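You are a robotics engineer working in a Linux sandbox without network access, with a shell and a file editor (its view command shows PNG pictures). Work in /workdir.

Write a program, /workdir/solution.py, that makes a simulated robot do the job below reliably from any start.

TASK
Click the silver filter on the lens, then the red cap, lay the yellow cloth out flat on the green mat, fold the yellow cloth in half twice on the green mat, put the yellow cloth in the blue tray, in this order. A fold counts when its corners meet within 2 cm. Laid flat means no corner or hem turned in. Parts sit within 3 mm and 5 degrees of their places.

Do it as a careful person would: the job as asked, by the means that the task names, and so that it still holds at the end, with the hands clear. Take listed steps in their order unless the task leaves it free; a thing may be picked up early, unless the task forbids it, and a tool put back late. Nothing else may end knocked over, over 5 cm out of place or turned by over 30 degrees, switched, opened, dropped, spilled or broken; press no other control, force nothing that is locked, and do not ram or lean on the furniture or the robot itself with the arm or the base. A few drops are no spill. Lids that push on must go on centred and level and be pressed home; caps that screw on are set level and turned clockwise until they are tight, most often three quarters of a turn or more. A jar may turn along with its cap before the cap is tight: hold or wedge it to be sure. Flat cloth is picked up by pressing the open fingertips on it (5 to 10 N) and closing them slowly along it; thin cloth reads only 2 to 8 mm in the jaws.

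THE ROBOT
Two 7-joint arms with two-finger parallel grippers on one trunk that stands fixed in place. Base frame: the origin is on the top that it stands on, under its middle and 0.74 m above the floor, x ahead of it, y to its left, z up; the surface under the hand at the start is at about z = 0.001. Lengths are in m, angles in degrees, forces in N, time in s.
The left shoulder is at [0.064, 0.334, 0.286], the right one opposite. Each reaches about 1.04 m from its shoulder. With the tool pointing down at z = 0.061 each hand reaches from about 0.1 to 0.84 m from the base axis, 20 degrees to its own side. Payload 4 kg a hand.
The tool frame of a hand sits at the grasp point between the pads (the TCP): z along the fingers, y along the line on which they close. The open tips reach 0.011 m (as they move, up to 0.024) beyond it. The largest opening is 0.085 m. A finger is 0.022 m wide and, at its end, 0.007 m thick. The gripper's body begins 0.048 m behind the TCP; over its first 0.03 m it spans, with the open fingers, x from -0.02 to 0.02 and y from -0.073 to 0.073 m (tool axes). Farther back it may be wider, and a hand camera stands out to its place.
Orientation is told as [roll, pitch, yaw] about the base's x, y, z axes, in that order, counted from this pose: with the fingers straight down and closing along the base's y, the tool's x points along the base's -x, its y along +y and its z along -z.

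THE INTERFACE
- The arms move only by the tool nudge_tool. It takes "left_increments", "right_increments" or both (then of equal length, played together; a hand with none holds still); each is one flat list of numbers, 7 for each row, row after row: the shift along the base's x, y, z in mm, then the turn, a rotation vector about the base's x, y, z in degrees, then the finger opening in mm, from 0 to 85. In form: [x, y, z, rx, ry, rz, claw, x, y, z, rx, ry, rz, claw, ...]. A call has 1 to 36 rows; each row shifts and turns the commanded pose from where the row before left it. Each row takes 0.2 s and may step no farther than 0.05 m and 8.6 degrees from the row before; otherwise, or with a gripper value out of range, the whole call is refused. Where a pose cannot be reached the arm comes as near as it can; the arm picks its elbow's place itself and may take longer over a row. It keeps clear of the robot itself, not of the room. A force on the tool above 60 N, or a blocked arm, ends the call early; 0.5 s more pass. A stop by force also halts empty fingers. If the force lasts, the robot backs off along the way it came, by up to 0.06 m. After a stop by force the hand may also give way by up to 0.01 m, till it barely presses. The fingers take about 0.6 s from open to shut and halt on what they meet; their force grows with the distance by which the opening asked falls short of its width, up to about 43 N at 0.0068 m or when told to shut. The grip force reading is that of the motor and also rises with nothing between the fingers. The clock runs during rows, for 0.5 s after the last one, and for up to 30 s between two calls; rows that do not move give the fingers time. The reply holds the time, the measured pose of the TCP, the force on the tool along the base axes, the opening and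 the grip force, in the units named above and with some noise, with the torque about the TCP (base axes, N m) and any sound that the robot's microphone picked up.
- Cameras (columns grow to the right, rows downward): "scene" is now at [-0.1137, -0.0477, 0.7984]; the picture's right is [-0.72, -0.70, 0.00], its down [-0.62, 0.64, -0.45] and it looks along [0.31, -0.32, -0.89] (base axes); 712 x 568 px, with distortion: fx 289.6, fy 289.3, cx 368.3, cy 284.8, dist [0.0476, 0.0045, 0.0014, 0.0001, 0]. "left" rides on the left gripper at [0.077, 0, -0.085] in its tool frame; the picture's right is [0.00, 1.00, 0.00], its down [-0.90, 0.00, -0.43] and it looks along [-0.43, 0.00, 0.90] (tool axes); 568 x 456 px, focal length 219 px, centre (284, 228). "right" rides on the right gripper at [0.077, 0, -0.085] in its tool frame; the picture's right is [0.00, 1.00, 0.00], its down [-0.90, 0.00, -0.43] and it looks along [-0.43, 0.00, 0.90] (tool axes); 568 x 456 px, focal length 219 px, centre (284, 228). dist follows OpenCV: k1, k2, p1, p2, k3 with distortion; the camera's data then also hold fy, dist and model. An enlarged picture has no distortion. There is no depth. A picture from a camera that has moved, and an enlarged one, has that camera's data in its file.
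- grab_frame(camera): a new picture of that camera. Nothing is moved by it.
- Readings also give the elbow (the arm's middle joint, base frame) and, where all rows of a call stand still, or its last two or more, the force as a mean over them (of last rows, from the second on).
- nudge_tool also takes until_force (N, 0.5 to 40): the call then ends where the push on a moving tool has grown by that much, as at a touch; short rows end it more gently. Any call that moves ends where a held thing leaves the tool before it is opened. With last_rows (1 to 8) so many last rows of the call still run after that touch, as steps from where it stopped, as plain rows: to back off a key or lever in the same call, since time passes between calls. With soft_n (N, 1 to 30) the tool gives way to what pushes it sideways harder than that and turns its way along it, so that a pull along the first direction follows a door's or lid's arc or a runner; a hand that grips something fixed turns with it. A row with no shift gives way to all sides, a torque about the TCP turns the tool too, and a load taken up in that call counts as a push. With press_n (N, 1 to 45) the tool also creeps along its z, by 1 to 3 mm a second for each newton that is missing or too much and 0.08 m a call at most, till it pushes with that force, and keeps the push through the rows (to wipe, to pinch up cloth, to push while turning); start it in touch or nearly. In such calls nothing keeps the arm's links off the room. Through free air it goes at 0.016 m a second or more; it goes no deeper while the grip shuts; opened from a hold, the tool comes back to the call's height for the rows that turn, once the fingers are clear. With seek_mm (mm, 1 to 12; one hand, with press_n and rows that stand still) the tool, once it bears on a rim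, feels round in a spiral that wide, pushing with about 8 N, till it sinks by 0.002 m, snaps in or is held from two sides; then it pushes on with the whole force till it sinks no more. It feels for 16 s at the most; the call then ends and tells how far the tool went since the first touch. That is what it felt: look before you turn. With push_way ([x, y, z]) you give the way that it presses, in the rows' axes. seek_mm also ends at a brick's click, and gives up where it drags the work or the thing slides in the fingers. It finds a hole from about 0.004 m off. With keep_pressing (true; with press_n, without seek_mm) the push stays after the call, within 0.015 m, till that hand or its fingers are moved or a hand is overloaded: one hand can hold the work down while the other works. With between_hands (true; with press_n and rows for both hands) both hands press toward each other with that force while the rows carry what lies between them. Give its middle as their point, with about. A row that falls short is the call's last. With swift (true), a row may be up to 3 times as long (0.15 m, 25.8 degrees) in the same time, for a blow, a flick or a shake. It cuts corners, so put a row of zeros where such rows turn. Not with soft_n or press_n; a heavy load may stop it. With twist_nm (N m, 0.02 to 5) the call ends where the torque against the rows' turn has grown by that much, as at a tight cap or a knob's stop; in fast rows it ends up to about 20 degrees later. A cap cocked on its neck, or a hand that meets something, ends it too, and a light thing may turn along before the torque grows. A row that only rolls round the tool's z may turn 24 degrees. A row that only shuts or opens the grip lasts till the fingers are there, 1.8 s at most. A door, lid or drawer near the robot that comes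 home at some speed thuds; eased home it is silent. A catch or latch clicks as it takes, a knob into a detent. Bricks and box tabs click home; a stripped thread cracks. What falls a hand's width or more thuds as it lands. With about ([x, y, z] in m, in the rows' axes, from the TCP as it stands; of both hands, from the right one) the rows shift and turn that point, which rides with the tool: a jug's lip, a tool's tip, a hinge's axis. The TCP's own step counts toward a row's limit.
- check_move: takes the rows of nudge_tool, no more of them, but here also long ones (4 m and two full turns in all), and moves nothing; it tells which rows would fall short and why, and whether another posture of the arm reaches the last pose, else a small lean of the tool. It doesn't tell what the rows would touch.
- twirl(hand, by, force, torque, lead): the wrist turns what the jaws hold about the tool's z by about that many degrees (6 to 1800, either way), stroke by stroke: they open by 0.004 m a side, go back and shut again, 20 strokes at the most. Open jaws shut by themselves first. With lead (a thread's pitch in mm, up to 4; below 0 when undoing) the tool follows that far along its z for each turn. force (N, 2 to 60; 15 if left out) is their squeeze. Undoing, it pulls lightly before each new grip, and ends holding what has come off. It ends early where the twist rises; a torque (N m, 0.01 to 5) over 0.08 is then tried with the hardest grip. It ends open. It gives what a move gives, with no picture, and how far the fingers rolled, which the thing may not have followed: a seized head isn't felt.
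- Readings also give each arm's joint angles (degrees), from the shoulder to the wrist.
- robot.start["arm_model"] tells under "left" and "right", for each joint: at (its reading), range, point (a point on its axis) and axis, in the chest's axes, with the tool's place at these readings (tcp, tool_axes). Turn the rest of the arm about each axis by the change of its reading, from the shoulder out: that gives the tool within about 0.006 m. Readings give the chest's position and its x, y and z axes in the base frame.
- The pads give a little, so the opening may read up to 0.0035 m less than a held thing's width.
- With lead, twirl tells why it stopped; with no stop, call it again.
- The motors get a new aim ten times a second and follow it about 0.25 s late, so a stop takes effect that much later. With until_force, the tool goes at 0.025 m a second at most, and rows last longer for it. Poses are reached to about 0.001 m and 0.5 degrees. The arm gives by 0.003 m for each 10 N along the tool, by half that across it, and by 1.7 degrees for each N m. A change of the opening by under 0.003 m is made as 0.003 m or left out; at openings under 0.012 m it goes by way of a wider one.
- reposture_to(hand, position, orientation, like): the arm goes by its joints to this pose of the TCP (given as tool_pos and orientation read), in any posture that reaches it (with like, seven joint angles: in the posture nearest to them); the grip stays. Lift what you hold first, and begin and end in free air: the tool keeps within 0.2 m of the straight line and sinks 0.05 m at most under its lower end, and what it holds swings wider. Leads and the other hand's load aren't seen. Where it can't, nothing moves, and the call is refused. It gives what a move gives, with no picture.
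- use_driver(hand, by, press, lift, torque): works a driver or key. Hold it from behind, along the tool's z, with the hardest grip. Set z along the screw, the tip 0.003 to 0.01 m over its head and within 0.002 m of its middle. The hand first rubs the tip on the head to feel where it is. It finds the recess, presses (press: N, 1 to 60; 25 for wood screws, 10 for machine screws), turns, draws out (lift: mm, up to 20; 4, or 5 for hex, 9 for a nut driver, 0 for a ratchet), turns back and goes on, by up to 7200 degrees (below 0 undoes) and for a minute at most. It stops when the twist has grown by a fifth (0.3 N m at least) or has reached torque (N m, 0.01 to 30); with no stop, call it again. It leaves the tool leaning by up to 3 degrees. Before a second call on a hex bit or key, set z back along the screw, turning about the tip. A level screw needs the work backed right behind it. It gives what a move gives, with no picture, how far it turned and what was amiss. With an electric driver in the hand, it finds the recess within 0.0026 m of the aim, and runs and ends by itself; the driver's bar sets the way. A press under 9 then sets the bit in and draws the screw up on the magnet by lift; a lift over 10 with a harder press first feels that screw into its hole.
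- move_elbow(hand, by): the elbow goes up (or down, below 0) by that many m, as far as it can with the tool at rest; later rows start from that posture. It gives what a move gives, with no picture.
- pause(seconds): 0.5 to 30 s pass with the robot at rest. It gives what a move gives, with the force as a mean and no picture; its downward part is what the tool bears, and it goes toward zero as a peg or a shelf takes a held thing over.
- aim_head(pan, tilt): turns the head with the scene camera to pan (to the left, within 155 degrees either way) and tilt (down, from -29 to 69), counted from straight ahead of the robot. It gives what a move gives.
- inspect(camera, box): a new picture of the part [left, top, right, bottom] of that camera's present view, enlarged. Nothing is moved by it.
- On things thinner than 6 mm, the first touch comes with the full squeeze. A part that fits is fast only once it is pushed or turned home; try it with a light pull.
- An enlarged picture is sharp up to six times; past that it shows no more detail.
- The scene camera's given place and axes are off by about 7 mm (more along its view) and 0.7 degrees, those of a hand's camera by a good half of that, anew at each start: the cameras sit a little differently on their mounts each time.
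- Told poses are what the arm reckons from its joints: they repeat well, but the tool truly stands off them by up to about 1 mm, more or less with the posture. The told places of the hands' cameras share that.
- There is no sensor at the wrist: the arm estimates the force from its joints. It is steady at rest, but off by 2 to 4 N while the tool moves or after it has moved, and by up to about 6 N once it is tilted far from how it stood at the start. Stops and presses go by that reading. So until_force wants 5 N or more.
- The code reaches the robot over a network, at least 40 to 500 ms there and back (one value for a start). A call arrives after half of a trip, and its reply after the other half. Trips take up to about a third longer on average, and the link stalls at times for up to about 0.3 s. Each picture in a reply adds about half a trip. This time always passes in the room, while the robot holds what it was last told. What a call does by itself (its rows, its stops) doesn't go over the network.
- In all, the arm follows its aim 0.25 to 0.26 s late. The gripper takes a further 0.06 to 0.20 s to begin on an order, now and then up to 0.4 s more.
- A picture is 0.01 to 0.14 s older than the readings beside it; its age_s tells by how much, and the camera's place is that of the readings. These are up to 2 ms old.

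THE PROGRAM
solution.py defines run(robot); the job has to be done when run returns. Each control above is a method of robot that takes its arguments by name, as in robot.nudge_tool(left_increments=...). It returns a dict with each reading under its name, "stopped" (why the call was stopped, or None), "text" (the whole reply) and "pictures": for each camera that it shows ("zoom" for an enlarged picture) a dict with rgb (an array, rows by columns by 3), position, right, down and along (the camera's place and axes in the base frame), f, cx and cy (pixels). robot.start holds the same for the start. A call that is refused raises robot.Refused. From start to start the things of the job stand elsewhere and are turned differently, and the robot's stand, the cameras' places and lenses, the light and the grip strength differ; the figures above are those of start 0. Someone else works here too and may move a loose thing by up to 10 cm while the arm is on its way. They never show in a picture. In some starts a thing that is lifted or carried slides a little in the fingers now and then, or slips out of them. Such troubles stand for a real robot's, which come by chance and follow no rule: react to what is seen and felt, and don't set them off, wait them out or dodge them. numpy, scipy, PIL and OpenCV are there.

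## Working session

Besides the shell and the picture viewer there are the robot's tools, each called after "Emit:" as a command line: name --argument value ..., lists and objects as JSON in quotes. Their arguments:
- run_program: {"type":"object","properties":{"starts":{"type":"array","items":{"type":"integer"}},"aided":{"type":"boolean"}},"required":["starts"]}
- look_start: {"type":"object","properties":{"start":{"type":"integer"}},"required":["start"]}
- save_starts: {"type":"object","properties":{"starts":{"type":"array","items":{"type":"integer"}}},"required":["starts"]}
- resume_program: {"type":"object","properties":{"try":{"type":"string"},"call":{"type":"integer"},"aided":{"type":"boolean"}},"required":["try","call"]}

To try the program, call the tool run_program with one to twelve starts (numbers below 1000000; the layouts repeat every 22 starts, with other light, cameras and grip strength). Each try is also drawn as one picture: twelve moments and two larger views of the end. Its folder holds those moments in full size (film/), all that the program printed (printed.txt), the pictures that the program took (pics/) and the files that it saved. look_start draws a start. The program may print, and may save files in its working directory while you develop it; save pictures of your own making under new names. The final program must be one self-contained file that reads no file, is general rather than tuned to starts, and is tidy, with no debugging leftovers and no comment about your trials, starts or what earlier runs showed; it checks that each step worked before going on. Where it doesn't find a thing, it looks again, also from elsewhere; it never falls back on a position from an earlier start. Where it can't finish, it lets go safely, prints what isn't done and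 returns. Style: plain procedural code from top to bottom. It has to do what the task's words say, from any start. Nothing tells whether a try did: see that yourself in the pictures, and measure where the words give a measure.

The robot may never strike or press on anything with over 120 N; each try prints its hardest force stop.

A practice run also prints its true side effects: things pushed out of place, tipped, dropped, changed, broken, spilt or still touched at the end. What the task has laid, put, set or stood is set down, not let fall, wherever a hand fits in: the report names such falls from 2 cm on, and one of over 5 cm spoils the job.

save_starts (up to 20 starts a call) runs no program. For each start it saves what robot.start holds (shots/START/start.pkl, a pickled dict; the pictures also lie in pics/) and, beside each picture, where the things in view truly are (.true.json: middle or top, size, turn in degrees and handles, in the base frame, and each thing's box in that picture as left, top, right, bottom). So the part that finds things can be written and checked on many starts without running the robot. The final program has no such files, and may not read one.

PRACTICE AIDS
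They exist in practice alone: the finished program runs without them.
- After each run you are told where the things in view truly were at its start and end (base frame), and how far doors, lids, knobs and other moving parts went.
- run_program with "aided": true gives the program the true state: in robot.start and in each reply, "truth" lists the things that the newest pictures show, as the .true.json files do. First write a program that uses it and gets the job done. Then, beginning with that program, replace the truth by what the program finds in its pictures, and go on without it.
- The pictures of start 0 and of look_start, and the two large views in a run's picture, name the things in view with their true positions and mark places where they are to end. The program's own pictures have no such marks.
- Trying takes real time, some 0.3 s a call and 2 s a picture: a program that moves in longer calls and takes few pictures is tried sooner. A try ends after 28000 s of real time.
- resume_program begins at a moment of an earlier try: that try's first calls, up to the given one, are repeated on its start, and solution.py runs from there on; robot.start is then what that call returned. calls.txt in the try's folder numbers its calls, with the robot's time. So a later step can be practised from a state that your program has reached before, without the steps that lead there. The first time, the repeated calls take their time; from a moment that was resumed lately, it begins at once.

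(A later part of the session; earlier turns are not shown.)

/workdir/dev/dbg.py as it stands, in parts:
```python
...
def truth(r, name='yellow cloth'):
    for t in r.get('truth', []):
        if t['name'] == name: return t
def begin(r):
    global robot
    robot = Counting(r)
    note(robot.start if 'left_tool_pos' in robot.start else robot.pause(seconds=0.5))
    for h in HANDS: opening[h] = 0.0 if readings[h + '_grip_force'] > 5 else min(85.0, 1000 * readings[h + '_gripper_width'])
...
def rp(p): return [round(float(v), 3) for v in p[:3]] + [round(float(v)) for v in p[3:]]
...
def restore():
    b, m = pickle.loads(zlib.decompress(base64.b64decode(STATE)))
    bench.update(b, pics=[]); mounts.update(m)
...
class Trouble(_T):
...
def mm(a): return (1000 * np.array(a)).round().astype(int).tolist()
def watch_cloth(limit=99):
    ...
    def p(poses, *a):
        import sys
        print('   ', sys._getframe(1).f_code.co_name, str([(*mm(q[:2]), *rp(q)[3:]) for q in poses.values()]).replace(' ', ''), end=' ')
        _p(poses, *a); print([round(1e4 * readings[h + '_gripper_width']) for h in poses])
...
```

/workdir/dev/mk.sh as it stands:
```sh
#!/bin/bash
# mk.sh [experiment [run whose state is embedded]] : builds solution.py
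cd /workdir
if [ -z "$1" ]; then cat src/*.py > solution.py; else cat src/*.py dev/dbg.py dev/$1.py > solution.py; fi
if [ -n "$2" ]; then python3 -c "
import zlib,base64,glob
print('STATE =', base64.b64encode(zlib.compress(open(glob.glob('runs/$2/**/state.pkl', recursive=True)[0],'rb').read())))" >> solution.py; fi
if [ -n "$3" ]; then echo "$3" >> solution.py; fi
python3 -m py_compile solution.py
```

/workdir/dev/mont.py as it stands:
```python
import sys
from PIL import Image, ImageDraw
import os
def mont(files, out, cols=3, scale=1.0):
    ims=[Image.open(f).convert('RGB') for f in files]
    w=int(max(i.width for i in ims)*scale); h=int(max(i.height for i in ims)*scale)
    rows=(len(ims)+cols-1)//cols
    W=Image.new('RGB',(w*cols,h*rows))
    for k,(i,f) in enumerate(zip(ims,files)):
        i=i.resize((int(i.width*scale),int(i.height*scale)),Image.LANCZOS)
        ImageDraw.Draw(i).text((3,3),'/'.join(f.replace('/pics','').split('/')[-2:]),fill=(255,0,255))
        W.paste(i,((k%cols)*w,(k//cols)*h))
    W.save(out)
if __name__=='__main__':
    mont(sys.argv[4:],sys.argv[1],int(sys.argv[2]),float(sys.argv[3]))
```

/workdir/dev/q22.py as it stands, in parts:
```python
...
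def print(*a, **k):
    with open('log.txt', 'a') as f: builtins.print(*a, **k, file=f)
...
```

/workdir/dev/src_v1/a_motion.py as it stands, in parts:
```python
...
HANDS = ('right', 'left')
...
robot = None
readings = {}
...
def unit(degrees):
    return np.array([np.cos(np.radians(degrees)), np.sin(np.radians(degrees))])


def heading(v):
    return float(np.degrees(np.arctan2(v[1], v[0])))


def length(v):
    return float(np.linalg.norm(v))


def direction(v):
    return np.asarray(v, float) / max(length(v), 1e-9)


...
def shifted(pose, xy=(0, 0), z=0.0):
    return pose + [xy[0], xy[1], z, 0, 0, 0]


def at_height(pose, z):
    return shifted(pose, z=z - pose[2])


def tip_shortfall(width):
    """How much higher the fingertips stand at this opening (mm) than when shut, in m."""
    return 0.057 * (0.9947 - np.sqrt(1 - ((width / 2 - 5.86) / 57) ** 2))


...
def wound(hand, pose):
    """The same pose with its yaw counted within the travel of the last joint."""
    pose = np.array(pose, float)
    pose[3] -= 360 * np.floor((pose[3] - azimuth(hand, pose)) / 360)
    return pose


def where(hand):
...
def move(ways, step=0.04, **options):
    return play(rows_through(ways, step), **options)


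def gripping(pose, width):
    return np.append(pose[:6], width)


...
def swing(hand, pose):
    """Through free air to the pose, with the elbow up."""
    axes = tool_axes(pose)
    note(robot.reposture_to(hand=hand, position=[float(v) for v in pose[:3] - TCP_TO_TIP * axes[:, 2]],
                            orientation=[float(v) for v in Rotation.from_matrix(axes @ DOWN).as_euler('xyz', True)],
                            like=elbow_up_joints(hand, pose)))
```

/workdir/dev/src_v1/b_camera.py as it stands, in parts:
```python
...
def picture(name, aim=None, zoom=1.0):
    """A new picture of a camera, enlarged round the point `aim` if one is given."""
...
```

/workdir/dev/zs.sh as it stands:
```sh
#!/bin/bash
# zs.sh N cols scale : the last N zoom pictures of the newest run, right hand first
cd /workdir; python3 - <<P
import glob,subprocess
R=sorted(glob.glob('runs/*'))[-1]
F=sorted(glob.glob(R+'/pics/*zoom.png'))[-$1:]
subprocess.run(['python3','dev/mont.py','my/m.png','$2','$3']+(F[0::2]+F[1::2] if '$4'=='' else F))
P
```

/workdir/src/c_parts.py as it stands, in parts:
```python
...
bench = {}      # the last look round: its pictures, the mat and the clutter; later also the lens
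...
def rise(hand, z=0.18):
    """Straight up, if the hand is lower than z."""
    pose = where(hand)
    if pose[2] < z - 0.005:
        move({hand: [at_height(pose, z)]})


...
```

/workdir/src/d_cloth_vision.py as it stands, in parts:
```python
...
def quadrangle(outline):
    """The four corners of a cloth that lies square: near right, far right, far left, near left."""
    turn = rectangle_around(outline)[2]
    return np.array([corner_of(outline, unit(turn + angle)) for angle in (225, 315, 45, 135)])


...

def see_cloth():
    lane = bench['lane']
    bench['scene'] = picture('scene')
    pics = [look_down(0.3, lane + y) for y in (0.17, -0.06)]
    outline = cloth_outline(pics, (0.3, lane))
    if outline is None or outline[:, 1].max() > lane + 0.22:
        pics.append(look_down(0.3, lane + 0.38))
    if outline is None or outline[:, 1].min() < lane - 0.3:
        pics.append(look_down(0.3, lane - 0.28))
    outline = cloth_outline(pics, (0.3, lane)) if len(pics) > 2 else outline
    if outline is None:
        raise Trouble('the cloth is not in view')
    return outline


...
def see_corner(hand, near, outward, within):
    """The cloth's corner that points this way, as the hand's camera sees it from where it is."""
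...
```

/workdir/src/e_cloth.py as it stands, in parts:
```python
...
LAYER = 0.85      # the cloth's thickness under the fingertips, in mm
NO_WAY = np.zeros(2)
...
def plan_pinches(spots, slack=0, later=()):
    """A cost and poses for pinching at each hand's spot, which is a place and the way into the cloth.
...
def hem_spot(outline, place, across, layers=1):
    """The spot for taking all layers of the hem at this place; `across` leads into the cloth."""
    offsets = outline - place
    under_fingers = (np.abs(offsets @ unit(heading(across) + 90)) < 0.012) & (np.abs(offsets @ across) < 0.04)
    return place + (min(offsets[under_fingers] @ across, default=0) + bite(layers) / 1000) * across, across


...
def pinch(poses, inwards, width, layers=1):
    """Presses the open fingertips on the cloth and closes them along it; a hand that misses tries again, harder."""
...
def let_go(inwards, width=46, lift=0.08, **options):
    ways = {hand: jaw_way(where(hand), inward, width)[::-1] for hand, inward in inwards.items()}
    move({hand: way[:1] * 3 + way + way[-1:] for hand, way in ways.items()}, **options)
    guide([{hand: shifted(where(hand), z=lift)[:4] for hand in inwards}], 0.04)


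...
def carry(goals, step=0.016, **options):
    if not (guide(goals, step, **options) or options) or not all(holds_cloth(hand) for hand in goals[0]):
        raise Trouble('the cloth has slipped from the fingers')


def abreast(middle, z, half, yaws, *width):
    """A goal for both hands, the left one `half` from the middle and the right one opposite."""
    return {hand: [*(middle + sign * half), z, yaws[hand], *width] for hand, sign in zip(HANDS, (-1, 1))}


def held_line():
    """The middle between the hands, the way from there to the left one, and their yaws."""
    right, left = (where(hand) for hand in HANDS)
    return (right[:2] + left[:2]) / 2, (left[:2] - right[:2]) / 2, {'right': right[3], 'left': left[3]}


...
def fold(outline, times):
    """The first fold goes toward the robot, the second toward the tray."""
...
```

```bash
cd /workdir; python3 dev/lg.py 083
```

```text
0| f#32 c#53 #62:0.44 D #84:0.85 L #105:1.01 F swept<6/12> #130:0.54<8/12> F swept<219/220> #155:0.28<215/215> D #177:0.38 D!562.3["righthandoutofreach,approachedasfarasthearmcan:row2(row2:thearmwouldmeettherobot's {miss ['right']    ! 576.0 ["right hand out of reach, approached as far as the arm can: row 1 (row 1:} !{right  out of reach, approached as far as arm can: row 1 (row 1: arm would meet robot's} !{right  out of reach, approached as far as arm can: row 2 (row 2: arm would meet robot's} {miss ['right']    ! 579.6 ["right hand out of reach, approached as far as the arm can: row 1 (row 1:} !{right  out of reach, approached as far as arm can: row 1 (row 1: arm would meet robot's} !{right  out of reach, approached as far as arm can: row 2 (row 2: arm would meet robot's} {miss ['right']    ! 585.0 ["right hand out of reach, approached as far as the arm can: row 1 (row 1:} !{right  out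 of reach, approached as far as arm can: row 1 (row 1: arm would meet robot's} {TROUBLE 586 the fingers did not catch the cloth } !{right  out of reach, approached as far as arm can: row 1 (row 1: arm can't take that pos} #204:0.38 D!624.0["righthandoutofreach,approachedasfarasthearmcan:row2(row2:thearmwouldmeettherobot's {[31, 37]} #226:0.46 D !{9 (left ): force on tool changed by as much as was asked} #248:0.64 Dmrmr !{5 (right ): held thing left tool} {TROUBLE 827 the cloth has slipped from the fingers } #275:0.63 D !{5 (right ): force on tool changed by as much as was asked} :0.57<218/219> {LIMIT} end<218/219>
1| f#37 c#53 #61:0.43 D #83:0.82 L #105:1.01 F swept<7/15> #130:0.53<8/12> F swept<10/19> #155:0.26<9/19> I {568 lies_in_tray False} #177:0.26<8/16> I {645 lies_in_tray False} #199:0.13<52/60> {TROUBLE 662 the cloth's corners are out of reach } #209:0.14<52/60> {TROUBLE 694 the cloth's corners are out of reach } #219:0.14<52/60> {TROUBLE 726 the cloth's corners are out of reach } #229:0.14<52/60> {TROUBLE 759 the cloth's corners are out of reach } :0.13<52/60> {LIMIT} end<52/60>
2| f#32 c#47 #55:0.44 D #77:0.81 L #99:1.01 F swept<1/11> #124:0.53<5/10> F swept<32/32> #149:0.26<31/31> I {530 lies_in_tray True} end<22/24>
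3| f#32 c#47 #57:0.43 Dmr !{21 (right ): held thing left tool} {TROUBLE 220 the cloth has slipped from the fingers } #86:0.31<289/290> D #109:0.48<320/320> D !{3 (right ): held thing left tool} {TROUBLE 412 the cloth has slipped from the fingers } #135:0.31<350/351> D #159:0.56<264/266> Dmlml #189:0.66 D #215:0.85 L #237:0.97 Dmlml #267:0.85 L #289:0.97 D !{30 (left ): held thing left tool} {TROUBLE 1052 the cloth has slipped from the fingers } :0.37 {LIMIT} end<>
5| f#32 c#48 #57:0.44 D #83:0.83 L #106:1.02 F swept<5/12> #131:0.54<7/11> F swept<23/23> #156:0.27<23/23> I {529 lies_in_tray True} end<25/32>
7| f#32 c#48 #57:0.44 D #79:0.86 L #100:0.99 F swept<4/12> #125:0.53<3/9> F swept<11/17> #150:0.28<18/24> D #172:0.38 D #194:0.38 D #216:0.48<279/279> D #238:0.74 Dmr !{3 (right ): held thing left tool} {TROUBLE 849 the cloth has slipped from the fingers } #261:0.69 D {TROUBLE 922 the cloth has slipped from the fingers } :0.39 {LIMIT} end<>
11| f#32 {TROUBLE 105 the fingers missed the cap } c#73 #81:0.42 D #103:0.85 L #124:0.98 F swept<5/16> #149:0.51<3/12> F!464.4['righthandoutofreach,approachedasfarasthearmcan:row2(row2:thearmwouldmeettheotherar {[41, 41]} swept<25/31> #174:0.26<24/28> I {564 lies_in_tray True} end<63/63>
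13| {TROUBLE 77 the fingers missed the filter } f#58 c#73 #81:0.43 D #103:0.83 L #124:1.00 F swept<1/10> #149:0.52<4/9> F swept<23/25> #174:0.27<24/26> I {573 lies_in_tray True} end<21/22>
14| !{heard: thud', ' 11 (right ): held thing left tool} {TROUBLE 86 the filter has slipped or the lens has moved } f#60 c#81 #90:0.43 DmrmrmrTROUBLE312thefingersdidnotcatchthecloth[([0.143,-0. #117:0.43 D #139:0.69 D #161:0.72 D #183:0.77 Lmr #210:0.97 Fmbmr swept<14/20> #243:0.53<13/17> F swept<11/11> #268:0.26<10/10> D !{left  out of reach, approached as far as arm can: row 3 (row 3: arm would meet other arm} #290:0.70 Dmr #317:0.57 D :0.61 {LIMIT} end<>
16| f#32 c#48 #59:0.43 D #81:0.83 L #102:1.02 F swept<6/13> #127:0.53<6/11> F!414.1['righthandoutofreach,approachedasfarasthearmcan:row2(row2:thearmwouldmeettheotherar {[27, 43]} swept<195/196> #152:0.27<194/194> I {516 lies_in_tray True} end<200/200>
19| f#32 {TROUBLE 146 the cap has not clicked home } {TROUBLE 252 the cap has slipped or the lens has moved } {TROUBLE 344 the cap has slipped or the lens has moved } {TROUBLE 436 the cap has slipped or the lens has moved } !{6 (right ): held thing left tool} {TROUBLE 524 the cap has slipped or the lens has moved } {Stopped, as the cap has slipped or the lens has moved. Not done: click the cap on; lay the cloth fla} end<>
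21| f#32 c#47 #57:0.45 Dmlml #89:0.81 D #113:0.91 L #137:1.00 F swept<13/19> #164:0.52<14/20> F swept<31/36> #191:0.27<33/37> I!578.3['hardestpressofbase,trunkorarmsofar:57N'] !{hardest press of base, trunk or arm so far: 57 N']} !{hardest press of base, trunk or arm so far: 57 N']} {[47]} !{left upper arm leant on something, up to 50 N', 'hardest press of base, trunk or arm so} {TROUBLE 594 the cloth has slipped from the fingers } !{left upper arm leant on something, up to 42 N', 'hardest press of base, trunk or arm so} !{hardest press of base, trunk or arm so far: 57 N']} !{left upper arm leant on something, up to 27 N', 'hardest press of base, trunk or arm so} !{left upper arm leant on something, up to 46 N', 'hardest press of base, trunk or arm so} !{hardest press of base, trunk or arm so far: 57 N']} #215:0.19<36/37> DREFUSEDitfoundnowaythere;nothingmoved['put_cloth_away','open_further','draw_open','p','pin !{hardest press of base, trunk or arm so far: 57 N']} !{hardest press of base, trunk or arm so far: 57 N']} #228:0.19<36/37> DREFUSEDitfoundnowaythere;nothingmoved['put_cloth_away','open_further','draw_open','p','pin !{hardest press of base, trunk or arm so far: 58 N']} !{hardest press of base, trunk or arm so far: 58 N']} #241:0.19<36/37> DREFUSEDitfoundnowaythere;nothingmoved['put_cloth_away','open_further','draw_open','p','pin !{hardest press of base, trunk or arm so far: 81 N']} !{hardest press of base, trunk or arm so far: 81 N']} #254:0.19<36/37> DREFUSEDitfoundnowaythere;nothingmoved['put_cloth_away','open_further','draw_open','p','pin !{hardest press of base, trunk or arm so far: 81 N']} !{hardest press of base, trunk or arm so far: 81 N']} :0.19<36/37> {LIMIT} end<36/37>
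```

```bash
cd /workdir; for s in 0 1 2 5 7 11 13 14 16 21; do echo "== $s"; grep -B1 -A3 '^ *fold \[(3[0-9][0-9],-[0-9]*,3[56]\|^ *fold \[(2[0-9][0-9],' runs/083_start$s/log.txt | grep -v '^ *!\|into_tray\|draw_open' | sed 's/^ *//; s/see_cloth //' | cut -c1-125; done
```

```text
== 0
387 #130 (a0.540,[182,358,184,357],(0.51,[[309,-544,3],[301,-544,13],[293,-191,8],[299,-194,3]]))
fold [(315,-222,361,0,0),(459,-215,181,6,0)] [27, 48]
TRUE swept [[292,-380,3],[282,-379,4],[276,-388,14],[477,-299,27]] 0.28
470 #155 (a0.286,[176,164,188,176],(0.28,[[291,-382,3],[282,-380,4],[275,-389,14],[479,-321,23]]))
== 1
427 #130 (a0.531,[172,361,182,351],(0.51,[[303,-571,3],[306,-567,14],[292,-221,11],[299,-217,3]]))
fold [(313,-246,361,0,0),(454,-234,1,0,0)] [65, 37]
TRUE swept [[280,-413,3],[281,-409,7],[275,-414,17],[284,-409,22]] 0.27
513 #155 (a0.266,[180,172,182,166],(0.27,[[280,-413,3],[281,-409,7],[275,-415,17],[284,-411,22]]))
== 2
390 #124 (a0.535,[172,361,184,354],(0.51,[[310,-566,4],[307,-569,14],[290,-217,10],[295,-217,3]]))
fold [(310,-247,362,0,0),(453,-234,182,0,0)] [36, 36]
TRUE swept [[294,-440,3],[289,-441,7],[293,-448,19],[309,-420,17]] 0.27
479 #149 (a0.267,[173,173,187,167],(0.27,[[294,-440,3],[289,-442,6],[293,-450,18],[309,-423,17]]))
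== 5
395 #131 (a0.540,[179,359,184,353],(0.51,[[298,-548,7],[293,-544,16],[290,-194,10],[297,-195,3]]))
fold [(311,-225,360,0,0),(454,-216,180,0,0)] [32, 80]
TRUE swept [[281,-406,4],[273,-403,5],[274,-412,18],[289,-394,18]] 0.27
477 #156 (a0.276,[175,173,188,169],(0.26,[[282,-409,4],[273,-405,5],[274,-414,18],[289,-396,18]]))
== 7
400 #125 (a0.532,[176,358,177,352],(0.51,[[304,-510,4],[301,-508,13],[295,-159,10],[297,-159,3]]))
fold [(314,-189,361,0,0),(451,-180,181,0,0)] [46, 53]
TRUE swept [[289,-335,3],[283,-334,5],[287,-343,12],[289,-332,20]] 0.26
486 #150 (a0.287,[175,193,186,169],(0.27,[[288,-336,3],[283,-335,5],[271,-344,5],[270,-336,20]]))
== 11
442 #149 (a0.516,[171,357,176,350],(0.5,[[303,-569,3],[304,-567,15],[301,-218,10],[304,-219,3]]))
fold [(324,-249,360,0,0),(460,-243,0,3,0)]    ! 464.4 ['right hand out of reach, approached as far as the arm can: row 2 (row
[41, 41]
TRUE swept [[287,-434,3],[285,-432,8],[284,-436,23],[286,-411,25]] 0.27
518 #174 (a0.266,[174,175,179,167],(0.27,[[287,-434,3],[285,-432,7],[283,-440,22],[286,-416,25]]))
== 13
431 #149 (a0.521,[174,355,179,350],(0.51,[[307,-549,9],[306,-550,18],[288,-202,10],[292,-204,3]]))
fold [(310,-233,363,0,0),(448,-221,183,6,0)] [45, 60]
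TRUE swept [[291,-430,3],[286,-430,5],[291,-453,15],[296,-437,15]] 0.27
512 #174 (a0.275,[173,171,185,182],(0.28,[[292,-432,3],[287,-433,5],[293,-456,15],[297,-440,15]]))
== 14
785 #243 (a0.532,[177,356,178,352],(0.52,[[299,-531,5],[288,-535,3],[295,-183,3],[302,-194,14]]))
fold [(314,-217,359,0,0),(452,-213,-1,0,0)] [48, 31]
TRUE swept [[274,-374,5],[263,-371,3],[269,-371,9],[266,-376,4]] 0.26
864 #268 (a0.265,[174,153,186,173],(0.26,[[270,-373,5],[260,-369,3],[264,-374,10],[262,-374,4]]))
== 16
391 #127 (a0.534,[176,361,178,355],(0.51,[[302,-551,3],[299,-547,13],[301,-196,11],[301,-202,3]]))
fold [(323,-227,359,0,0),(461,-225,-1,3,0)]    ! 414.1 ['right hand out of reach, approached as far as the arm can: row 2 (ro
[27, 43]
TRUE swept [[299,-392,3],[298,-381,5],[290,-395,13],[468,-314,30]] 0.27
469 #152 (a0.274,[175,165,183,176],(0.27,[[299,-394,3],[297,-383,5],[290,-396,14],[467,-316,28]]))
== 21
```

```bash
cd /workdir; cat > dev/q23.py <<'P'
def trial(O, k, b, inset=0.02, force=10, tilt=2.0, gap=8, step=7):
    h = 'right'; Q = quadrangle(O); c = Q[k]; way = direction(Q[3 - k] - c); along = direction(Q[2 if k == 3 else 1] - c)
    globals()['bite'] = lambda layers: b
    place = hem_spot(O, c + inset * along, way, 2)[0]
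    pose = wound(h, [*place, 0.006, heading(along), 0, 0])
    widths = [*np.linspace(b + gap, 12, int(np.ceil((b + gap - 12) / step)) + 1), 0]
    tilts = np.degrees(np.arcsin(tilt * LAYER / (np.maximum(widths, 12) + 7)))
    W = [gripping(pose + [*(-way * w / 2000), -tip_shortfall(w), 0, *(t * way)], w) for w, t in zip(widths, tilts)]
    def rel():
        C = np.array(truth(readings_pic())['own_corners']); C = C[np.linalg.norm(C[:, :2] - c, axis=1) < 0.09]
        return str([[*mm([(p[:2] - c) @ along, (p[:2] - c) @ way, p[2]])] for p in C]).replace(' ', '')
    def readings_pic():
        picture(h, where(h)[:3] + [0, 0, 0.006], 4); return robot.grab_frame(camera=h)
    rise(h); swing(h, at_height(pose, 0.15))
    move({h: [W[0] + [0, 0, z, 0, 0, 0, 0] for z in (0.03, 0.012, 0.006, 0)]})
    P = dict(press_n=force, push_way=[0, 0, -1])
    move({h: W[:1] * 4}, **P); z0 = where(h)[2] - W[0][2]
    W = [w + [0, 0, z0, 0, 0, 0, 0] for w in W]
    print('k', k, 'b', b, 'tilt', tilt, 'F', force, rel(), end=' ')
    n = len(W)
    for part in (W[1:3], W[3:n - 2], W[n - 2:] + W[-1:]):
        move({h: part}, **P); print(round(1000 * readings[h + '_gripper_width'], 1), rel(), end=' ')
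    move({h: [shifted(where(h), z=0.02)]}, 0.01); print('up', rel())
    move({h: [shifted(where(h), z=-0.018)]}, 0.01); let_go({h: way})
def run(r):
    begin(r); restore()
    O = see_cloth()
    for a in TRIALS: trial(O, **a)
P
dev/mk.sh q23 083_start0 "TRIALS=[dict(k=3,b=34),dict(k=0,b=52)]"
```

```text
(no output)
```

Emit:
resume_program --try "runs/083_start0" --call 130 --aided true

```text
start 0: the program ran to its end; ended at 463 s after 46 calls; force stops 0; side effects: none; picture: runs/084_start0/film.png
truly, at the start (base frame, m): zoom lens middle [0.356, -0.072, 0.033], turned 12.0 degrees; silver filter middle [0.258, -0.094, 0.011], turned -125.0 degrees; red cap middle [0.036, -0.14, 0.008], turned 4.0 degrees; yellow cloth middle [0.236, -0.431, 0.012], its own corners [[0.076, -0.447, 0.014], [0.157, -0.63, 0.003], [0.346, -0.377, 0.003], [0.374, -0.277, 0.01]], 43% lying open; green mat top [0.228, -0.43, 0.002], turned 90.0 degrees; lens tray top [0.14, -0.83, 0.004], turned -93.0 degrees; dust blower middle [0.568, -0.37, 0.063], turned 90.0 degrees; white stock carton middle [0.558, -0.6, 0.038], turned -84.0 degrees; dusting brush middle [0.548, -0.481, 0.004], turned -65.0 degrees; white stock carton middle [0.57, -0.678, 0.038], turned -93.0 degrees; white stock carton middle [0.563, -0.24, 0.03], turned -86.0 degrees; white stock carton middle [0.558, -0.756, 0.038], turned -88.0 degrees
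truly, at the end (base frame, m): zoom lens middle [0.357, -0.073, 0.033], turned 12.0 degrees; silver filter middle [0.357, -0.073, 0.067], turned -142.0 degrees; red cap middle [0.357, -0.073, 0.075], turned 53.0 degrees; yellow cloth middle [0.381, -0.363, 0.006], its own corners [[0.305, -0.506, 0.003], [0.297, -0.525, 0.004], [0.29, -0.208, 0.003], [0.292, -0.212, 0.003]], 48% lying open; green mat top [0.228, -0.43, 0.002], turned 90.0 degrees; lens tray top [0.14, -0.83, 0.004], turned -93.0 degrees; dusting brush middle [0.548, -0.481, 0.004], turned -65.0 degrees; white stock carton middle [0.558, -0.6, 0.038], turned -84.0 degrees; dust blower middle [0.568, -0.37, 0.063], turned 90.0 degrees; white stock carton middle [0.57, -0.678, 0.038], turned -93.0 degrees; wiring chart middle [0.517, 0.315, 0.133], turned -90.0 degrees; white stock carton middle [0.558, -0.756, 0.038], turned -88.0 degrees; blue tray middle [0.14, -0.83, 0.014], turned -93.0 degrees; white stock carton middle [0.563, -0.24, 0.03], turned -86.0 degrees; white stock carton middle [0.57, -0.834, 0.038], turned -99.0 degrees; blue patch plug middle [0.138, 0.095, 0.008], turned -25.0 degrees
k 3 b 34 tilt 2.0 F 10 [[-2,0,6],[4,4,3]] 29.9 [[-2,3,6],[4,4,3]] 18.0 [[-1,14,5],[4,14,3]] 3.7 [[-1,30,8],[7,30,3]] up [[-2,32,25],[7,32,19]]
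k 0 b 52 tilt 2.0 F 10 [[6,5,5],[-2,5,13]] 45.9 [[5,7,6],[-3,8,12]] 17.3 [[7,35,7],[-3,33,11]] 3.7 [[9,49,7],[-1,48,19]] up [[7,51,22],[-3,50,34]]
```

```bash
cd /workdir; dev/zs.sh 10 5 0.48 x
```

```text
(no output)
```

View /workdir/my/m.png

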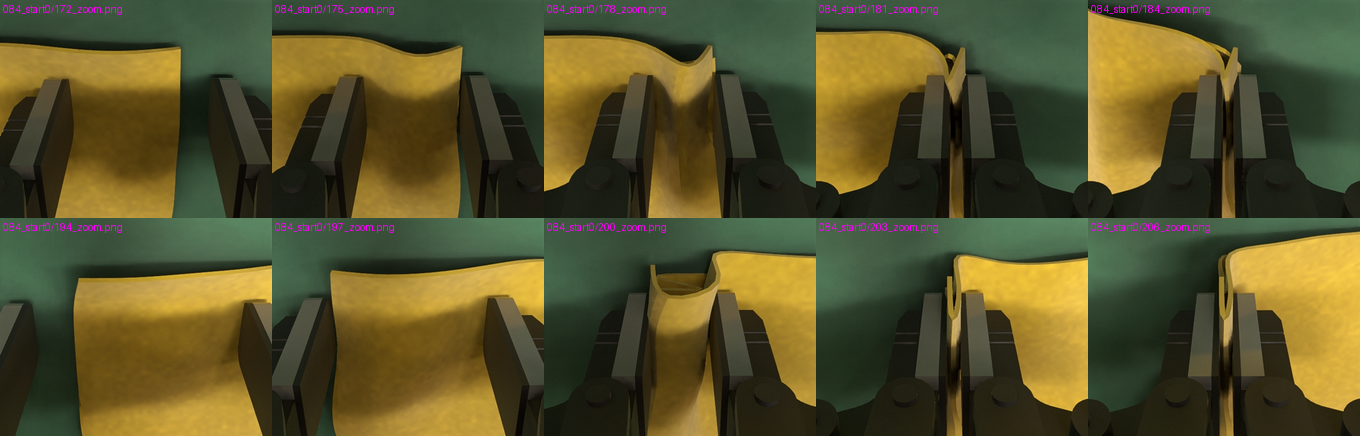

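```bash
cd /workdir; python3 - <<'P'
s=open('dev/q23.py').read()
s=s.replace("    print('k', k,","    print('M', np.round(np.array(readings[h + '_moment'])[:2] @ np.array([-way[1], way[0]]) - M0, 2), 'Fz', readings[h + '_force'][2], 'lean', (where(h)[4:] @ way).round(2), tilts[0].round(2), end=' ')\n    print('k', k,")
s=s.replace("    P = dict(press_n","    M0 = np.array(readings[h + '_moment'])[:2] @ np.array([-way[1], way[0]])\n    P = dict(press_n")
s=s.replace("let_go({h: way})","let_go({h: way}); print('   free', rel())")
s=s.replace("(W[1:3], W[3:n - 2], W[n - 2:] + W[-1:])","(W[1:n - 3 - (step < 5) * 2], W[n - 3 - (step < 5) * 2:] + W[-1:])")
s=s.replace("move({h: part}, **P);","move({h: [w for w in part for _ in range(rep)]}, **P);").replace("step=7)","step=7, rep=1)")
open('dev/q23.py','w').write(s)
P
dev/mk.sh q23 083_start0 "TRIALS=[dict(k=3,b=52,force=22,tilt=1.8),dict(k=0,b=52,step=3.3,rep=2)]"
```

```text
(no output)
```

Emit:
resume_program --try "runs/083_start0" --call 130 --aided true

```text
start 0: the program ran to its end; ended at 467 s after 44 calls; force stops 0; side effects: none; picture: runs/085_start0/film.png
truly, at the start (base frame, m): zoom lens middle [0.356, -0.072, 0.033], turned 12.0 degrees; silver filter middle [0.258, -0.094, 0.011], turned -125.0 degrees; red cap middle [0.036, -0.14, 0.008], turned 4.0 degrees; yellow cloth middle [0.236, -0.431, 0.012], its own corners [[0.076, -0.447, 0.014], [0.157, -0.63, 0.003], [0.346, -0.377, 0.003], [0.374, -0.277, 0.01]], 43% lying open; green mat top [0.228, -0.43, 0.002], turned 90.0 degrees; lens tray top [0.14, -0.83, 0.004], turned -93.0 degrees; dust blower middle [0.568, -0.37, 0.063], turned 90.0 degrees; white stock carton middle [0.558, -0.6, 0.038], turned -84.0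 degrees; dusting brush middle [0.548, -0.481, 0.004], turned -65.0 degrees; white stock carton middle [0.57, -0.678, 0.038], turned -93.0 degrees; white stock carton middle [0.563, -0.24, 0.03], turned -86.0 degrees; white stock carton middle [0.558, -0.756, 0.038], turned -88.0 degrees
truly, at the end (base frame, m): zoom lens middle [0.357, -0.073, 0.033], turned 12.0 degrees; silver filter middle [0.357, -0.073, 0.067], turned -142.0 degrees; red cap middle [0.357, -0.073, 0.075], turned 53.0 degrees; yellow cloth middle [0.382, -0.366, 0.006], its own corners [[0.305, -0.512, 0.009], [0.298, -0.529, 0.009], [0.29, -0.215, 0.004], [0.298, -0.235, 0.003]], 48% lying open; green mat top [0.228, -0.43, 0.002], turned 90.0 degrees; lens tray top [0.14, -0.83, 0.004], turned -93.0 degrees; dusting brush middle [0.548, -0.481, 0.004], turned -65.0 degrees; white stock carton middle [0.558, -0.6, 0.038], turned -84.0 degrees; dust blower middle [0.568, -0.37, 0.063], turned 90.0 degrees; white stock carton middle [0.57, -0.678, 0.038], turned -93.0 degrees; wiring chart middle [0.517, 0.315, 0.133], turned -90.0 degrees; white stock carton middle [0.558, -0.756, 0.038], turned -88.0 degrees; blue tray middle [0.14, -0.83, 0.014], turned -93.0 degrees; white stock carton middle [0.563, -0.24, 0.03], turned -86.0 degrees; white stock carton middle [0.57, -0.834, 0.038], turned -99.0 degrees; blue patch plug middle [0.138, 0.095, 0.008], turned -25.0 degrees
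M -0.37 Fz 22.5 lean 1.8 1.31 k 3 b 52 tilt 1.8 F 22 [[-1,0,7],[5,3,3]] 24.8 [[0,25,7],[7,26,4]] 6.8 [[1,41,16],[7,42,5]] up [[-2,48,27],[3,49,16]]
   free [[-5,26,6],[4,45,3]]
M -0.19 Fz 10.8 lean 1.5 1.45 k 0 b 52 tilt 2.0 F 10 [[7,4,6],[-2,5,13]] 24.5 [[8,27,6],[-2,25,12]] 4.4 [[14,46,7],[0,45,14]] up [[12,49,23],[-1,48,30]]
   free [[5,36,9],[-3,19,9]]
```

```bash
cd /workdir; dev/zs.sh 10 5 0.48 x
```

```text
(no output)
```

View /workdir/my/m.png

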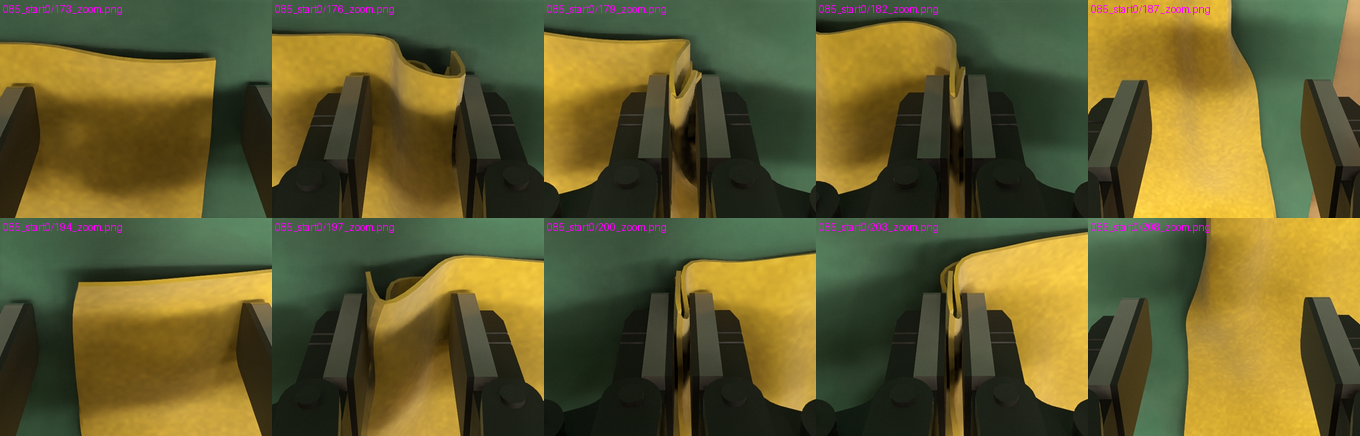

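```bash
cd /workdir; cat > dev/q24.py <<'P'
_guide = guide
def shot(tag, h='right'):
    picture(h, where(h)[:3] + [0, 0, 0.004], 3)
    t = truth(robot.grab_frame(camera=h)); C = np.array(t['own_corners']); p = where(h)
    print(tag, mm(p[:3]), str(mm(C - [*p[:2], 0])).replace(' ', ''))
def guide(goals, *a, **k):
    import sys
    if sys._getframe(1).f_code.co_name == 'fold':
        shot('before')
        for part in ([goals[:2], goals[2:3], goals[3:]] if len(goals) == 5 else [goals[:4], goals[4:]]):
            _guide(part, *a, **k); shot('step')
        return True
    if sys._getframe(2).f_code.co_name == 'fold' and sys._getframe(1).f_code.co_name == 'carry': shot('carry')
    return _guide(goals, *a, **k)
def run(r):
    begin(r); restore(); watch_cloth(99)
    fold(see_cloth(), 2)
P
dev/mk.sh q24 083_start2
```

```text
(no output)
```

Emit:
resume_program --try "runs/083_start2" --call 124 --aided true

```text
start 2: the program ran to its end; ended at 473 s after 45 calls; force stops 0; side effects: none; picture: runs/086_start2/film.png
truly, at the start (base frame, m): zoom lens middle [0.224, -0.127, 0.033], turned 80.0 degrees; silver filter middle [0.352, -0.07, 0.011], turned 91.0 degrees; red cap middle [0.133, -0.03, 0.007], turned -67.0 degrees; yellow cloth middle [0.205, -0.415, 0.012], its own corners [[0.057, -0.475, 0.016], [0.184, -0.629, 0.003], [0.297, -0.334, 0.003], [0.296, -0.23, 0.011]], 43% lying open; green mat top [0.228, -0.43, 0.002], turned 90.0 degrees; lens tray top [0.195, -0.834, 0.004], turned -86.0 degrees; white stock carton middle [0.558, -0.6, 0.038], turned -84.0 degrees; white stock carton middle [0.57, -0.678, 0.038], turned -93.0 degrees; white stock carton middle [0.558, -0.756, 0.038], turned -88.0 degrees;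 dusting brush middle [0.548, -0.481, 0.004], turned -65.0 degrees; white stock carton middle [0.57, -0.834, 0.038], turned -99.0 degrees; dust blower middle [0.568, -0.37, 0.063], turned 90.0 degrees; white stock carton middle [0.563, -0.24, 0.03], turned -86.0 degrees
truly, at the end (base frame, m): zoom lens middle [0.223, -0.127, 0.033], turned 80.0 degrees; silver filter middle [0.223, -0.127, 0.067], turned 109.0 degrees; red cap middle [0.223, -0.127, 0.075], turned -97.0 degrees; yellow cloth middle [0.36, -0.356, 0.007], its own corners [[0.296, -0.446, 0.003], [0.291, -0.448, 0.006], [0.292, -0.451, 0.021], [0.303, -0.427, 0.017]], 26% lying open; green mat top [0.228, -0.43, 0.002], turned 90.0 degrees; lens tray top [0.195, -0.834, 0.004], turned -86.0 degrees; white stock carton middle [0.563, -0.24, 0.03], turned -86.0 degrees; dust blower middle [0.568, -0.37, 0.063], turned 90.0 degrees; dusting brush middle [0.548, -0.481, 0.004], turned -65.0 degrees; white stock carton middle [0.558, -0.6, 0.038], turned -84.0 degrees; white stock carton middle [0.57, -0.678, 0.038], turned -93.0 degrees
  401 see_cloth #6 (a0.535,[172,360,184,353],(0.51,[[310,-566,4],[307,-569,14],[290,-217,10],[295,-217,3]]))
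    fold [(309,-247,362,0,0),(453,-234,182,0,0)] [36, 36]
carry [312, -245, 4] [[-2,-321,5],[-4,-323,14],[-18,1,7],[-11,1,3]]
carry [309, -222, 236] [[-19,-173,5],[-21,-173,14],[-18,0,237],[-10,0,234]]
carry [295, -223, 130] [[-5,-172,5],[-7,-173,14],[-18,1,132],[-10,1,129]]
before [306, -369, 15] [[-17,-31,6],[-22,-32,10],[-17,4,16],[-9,2,13]]
step [302, -381, 11] [[-13,-20,7],[-17,-21,12],[-9,8,29],[-4,13,8]]
step [305, -419, 12] [[-10,-19,6],[-15,-20,10],[-8,6,29],[-3,13,7]]
step [307, -426, 34] [[-11,-17,3],[-16,-19,6],[-13,-21,21],[-3,6,17]]
before [307, -426, 34] [[-11,-17,3],[-16,-19,6],[-13,-21,21],[-3,6,17]]
step [298, -393, 11] [[-2,-50,3],[-7,-52,6],[-6,-55,21],[5,-30,17]]
step [298, -399, 35] [[-2,-47,3],[-7,-49,6],[-6,-52,21],[5,-28,17]]
```

```bash
cd /workdir; python3 dev/mont.py my/m.png 4 0.6 $(ls runs/086_start2/pics/*zoom.png | tail -14 | sed -n '1,2p;5p;8,14p')
```

```text
(no output)
```

View /workdir/my/m.png

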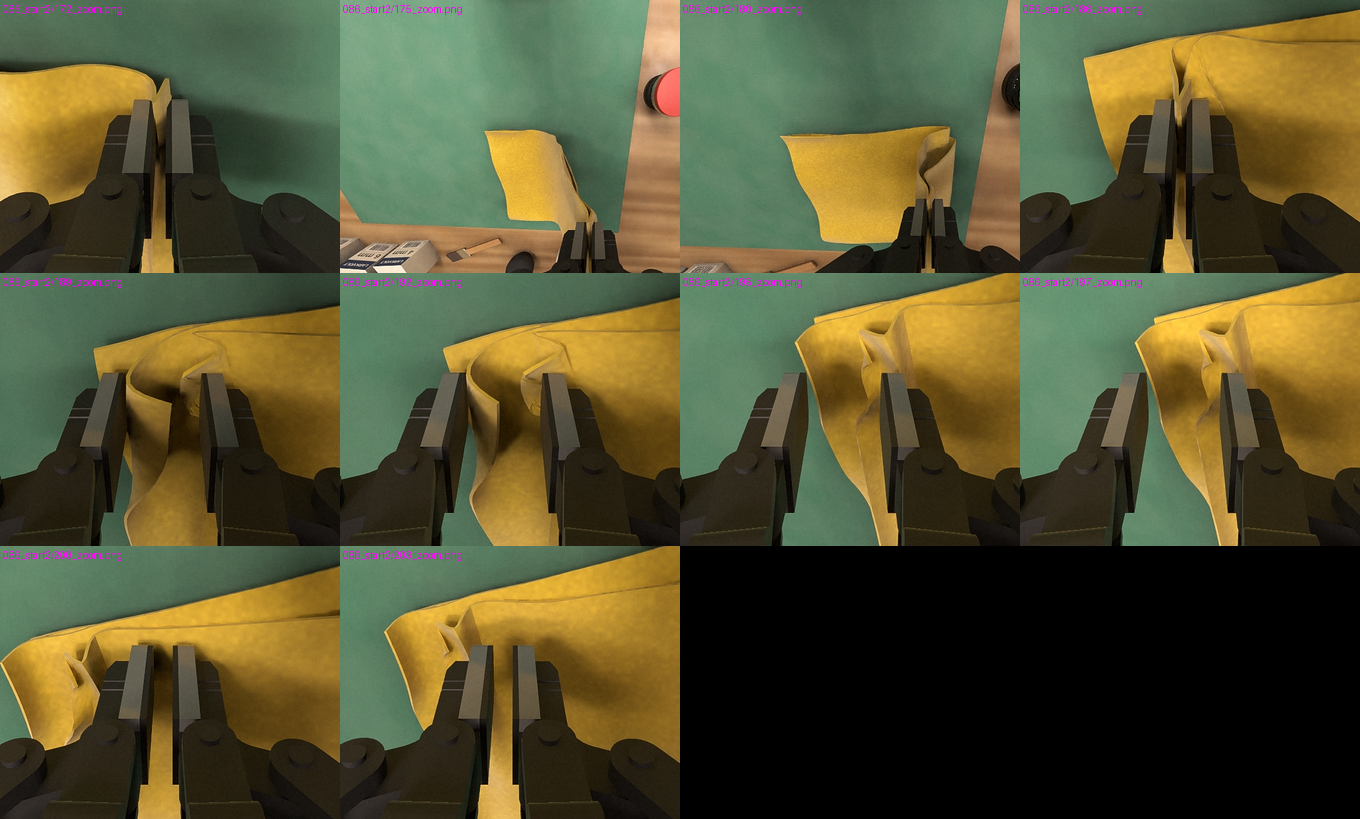

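```bash
cd /workdir; cp src/e_cloth.py dev/e_cloth_v1.py; cat > dev/q25.py <<'P'
def tip_spot(corners, index):
    tip = corners[index]
    inward = direction(sum(direction(corners[(index + k) % 4] - tip) for k in (-1, 1)))
    return tip + DEPTH * inward, unit(heading(inward) + 90)
def shot(tag, zoom=3, aim=None):
    for h in HANDS: picture(h, where(h)[:3] + [0, 0, 0.004] if aim is None else [*aim[h], 0], zoom)
    t = truth(robot.grab_frame(camera='scene')); C = np.array(t['own_corners'])
    print(tag, str([rp(where(h)) for h in HANDS]).replace(' ', '').replace('0.', '.'), str(mm(C)).replace(' ', ''))
def fold_again(outline):
    corners = quadrangle(outline)
    order = (3, 2) if bench['tray'][1] < bench['lane'] else (1, 0)
    spots = {hand: tip_spot(corners, index) for hand, index in zip(HANDS, order)}
    way = direction(corners.mean(axis=0) - corners[list(order)].mean(axis=0))
    cost, poses = plan_pinches(spots, 0, [{hand: [*(spots[hand][0] + 0.18 * way), 0.17, 0] for hand in HANDS}])
    print(cost)
    pinch(poses, dict.fromkeys(HANDS, NO_WAY), 85)
    shot('held')
    middle, half, yaws = held_line()
    middle = middle + [-0.02, 0]
    half = half - 0.002 * direction(half)
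    for part in TRACK:
        carry([abreast(middle + ahead * way, z, half, yaws) for ahead, z in part], 0.016)
        shot('t', 1.3, {h: where(h)[:2] - 0.1 * way for h in HANDS})
    outward = {hand: direction(sign * direction(half) - way) for hand, sign in zip(HANDS, (-1, 1))}
    ends = {hand: see_corner(hand, where(hand)[:2] - 0.17 * way, outward[hand], 0.07) for hand in HANDS}
    print(ends)
    half = direction(ends['left'] - ends['right']) * length(half)
    way = direction(way - (way @ direction(half)) * direction(half))
    middle = sum(ends.values()) / 2
    carry([abreast(middle + ahead * way, z, half, yaws) for ahead, z in ((0.06, 0.05), (0.014, 0.012), (0.014, 0.007))])
    shot('landed')
    for steps in ([(3, 12), (3, 30), (50, 30)], [(50, 6), (50, 6), (50, 6), (5, 6), (50, 6)]):
        guide([abreast(middle + 0.014 * way, 0.004 + z / 1000, half, yaws, w) for z, w in steps], 0.009)
        shot('r')
def run(r):
    begin(r); restore(); watch_cloth(99)
    fold_again(see_cloth())
P
dev/mk.sh q25 083_start2 "DEPTH=0.024; TRACK=[[(0.06,0.2),(0,0.38)],[(0,0.335),(0.05,0.315)],[(0.2,0.17)]]"
```

```text
(no output)
```

Emit:
resume_program --try "runs/083_start2" --call 124 --aided true

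```text
start 2: the program ran to its end; ended at 477 s after 41 calls; force stops 0; side effects: none; picture: runs/087_start2/film.png
truly, at the start (base frame, m): zoom lens middle [0.224, -0.127, 0.033], turned 80.0 degrees; silver filter middle [0.352, -0.07, 0.011], turned 91.0 degrees; red cap middle [0.133, -0.03, 0.007], turned -67.0 degrees; yellow cloth middle [0.205, -0.415, 0.012], its own corners [[0.057, -0.475, 0.016], [0.184, -0.629, 0.003], [0.297, -0.334, 0.003], [0.296, -0.23, 0.011]], 43% lying open; green mat top [0.228, -0.43, 0.002], turned 90.0 degrees; lens tray top [0.195, -0.834, 0.004], turned -86.0 degrees; white stock carton middle [0.558, -0.6, 0.038], turned -84.0 degrees; white stock carton middle [0.57, -0.678, 0.038], turned -93.0 degrees; white stock carton middle [0.558, -0.756, 0.038], turned -88.0 degrees; dusting brush middle [0.548, -0.481, 0.004], turned -65.0 degrees; white stock carton middle [0.57, -0.834, 0.038], turned -99.0 degrees; dust blower middle [0.568, -0.37, 0.063], turned 90.0 degrees; white stock carton middle [0.563, -0.24, 0.03], turned -86.0 degrees
truly, at the end (base frame, m): zoom lens middle [0.223, -0.127, 0.033], turned 80.0 degrees; silver filter middle [0.223, -0.127, 0.067], turned 109.0 degrees; red cap middle [0.223, -0.127, 0.075], turned -97.0 degrees; yellow cloth middle [0.37, -0.358, 0.012], its own corners [[0.31, -0.241, 0.003], [0.295, -0.377, 0.003], [0.295, -0.264, 0.009], [0.314, -0.268, 0.005]], 28% lying open; green mat top [0.228, -0.43, 0.002], turned 90.0 degrees; lens tray top [0.195, -0.834, 0.004], turned -86.0 degrees; white stock carton middle [0.563, -0.24, 0.03], turned -86.0 degrees; dust blower middle [0.568, -0.37, 0.063], turned 90.0 degrees; dusting brush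 middle [0.548, -0.481, 0.004], turned -65.0 degrees; white stock carton middle [0.558, -0.6, 0.038], turned -84.0 degrees; blue patch plug middle [0.138, 0.095, 0.008], turned -25.0 degrees; yellow patch plug middle [0.068, 0.075, 0.008], turned -25.0 degrees; green patch plug middle [0.103, 0.12, 0.008], turned -25.0 degrees
  401 see_cloth #6 (a0.535,[173,360,182,356],(0.51,[[310,-566,4],[307,-569,14],[290,-217,10],[295,-217,3]]))
0.7696058713707581
    fold_again [(308,-232,319,0,0),(455,-218,228,0,0)] [27, 32]
held [[.309,-.232,.002,319,0,0],[.454,-.219,.002,228,0,0]] [[310,-566,5],[308,-567,14],[305,-228,22],[312,-234,3]]
t [[.291,-.231,.379,320,2,1],[.433,-.218,.373,228,6,-14]] [[292,-241,54],[291,-320,92],[286,-228,399],[294,-234,379]]
t [[.293,-.281,.315,320,3,1],[.434,-.27,.315,228,6,-14]] [[300,-259,3],[302,-368,27],[288,-278,335],[297,-284,316]]
t [[.299,-.432,.169,320,3,-1],[.441,-.418,.171,229,9,-26]] [[303,-262,3],[293,-380,3],[294,-428,190],[303,-435,170]]
{'right': array([ 0.3032, -0.2623]), 'left': array([ 0.4471, -0.2848])}
landed [[.303,-.276,.008,319,0,0],[.443,-.299,.007,228,-2,-7]] [[309,-241,3],[295,-377,3],[299,-272,28],[307,-279,8]]
r [[.303,-.276,.054,320,3,0],[.443,-.298,.054,228,0,-6]] [[310,-241,3],[295,-377,3],[296,-265,19],[309,-274,4]]
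r [[.304,-.277,.054,320,2,0],[.443,-.299,.054,228,1,-7]] [[310,-241,3],[295,-377,3],[295,-264,9],[314,-268,5]]
```

```bash
cd /workdir; dev/zs.sh 16 4 0.55 x
```

```text
(no output)
```

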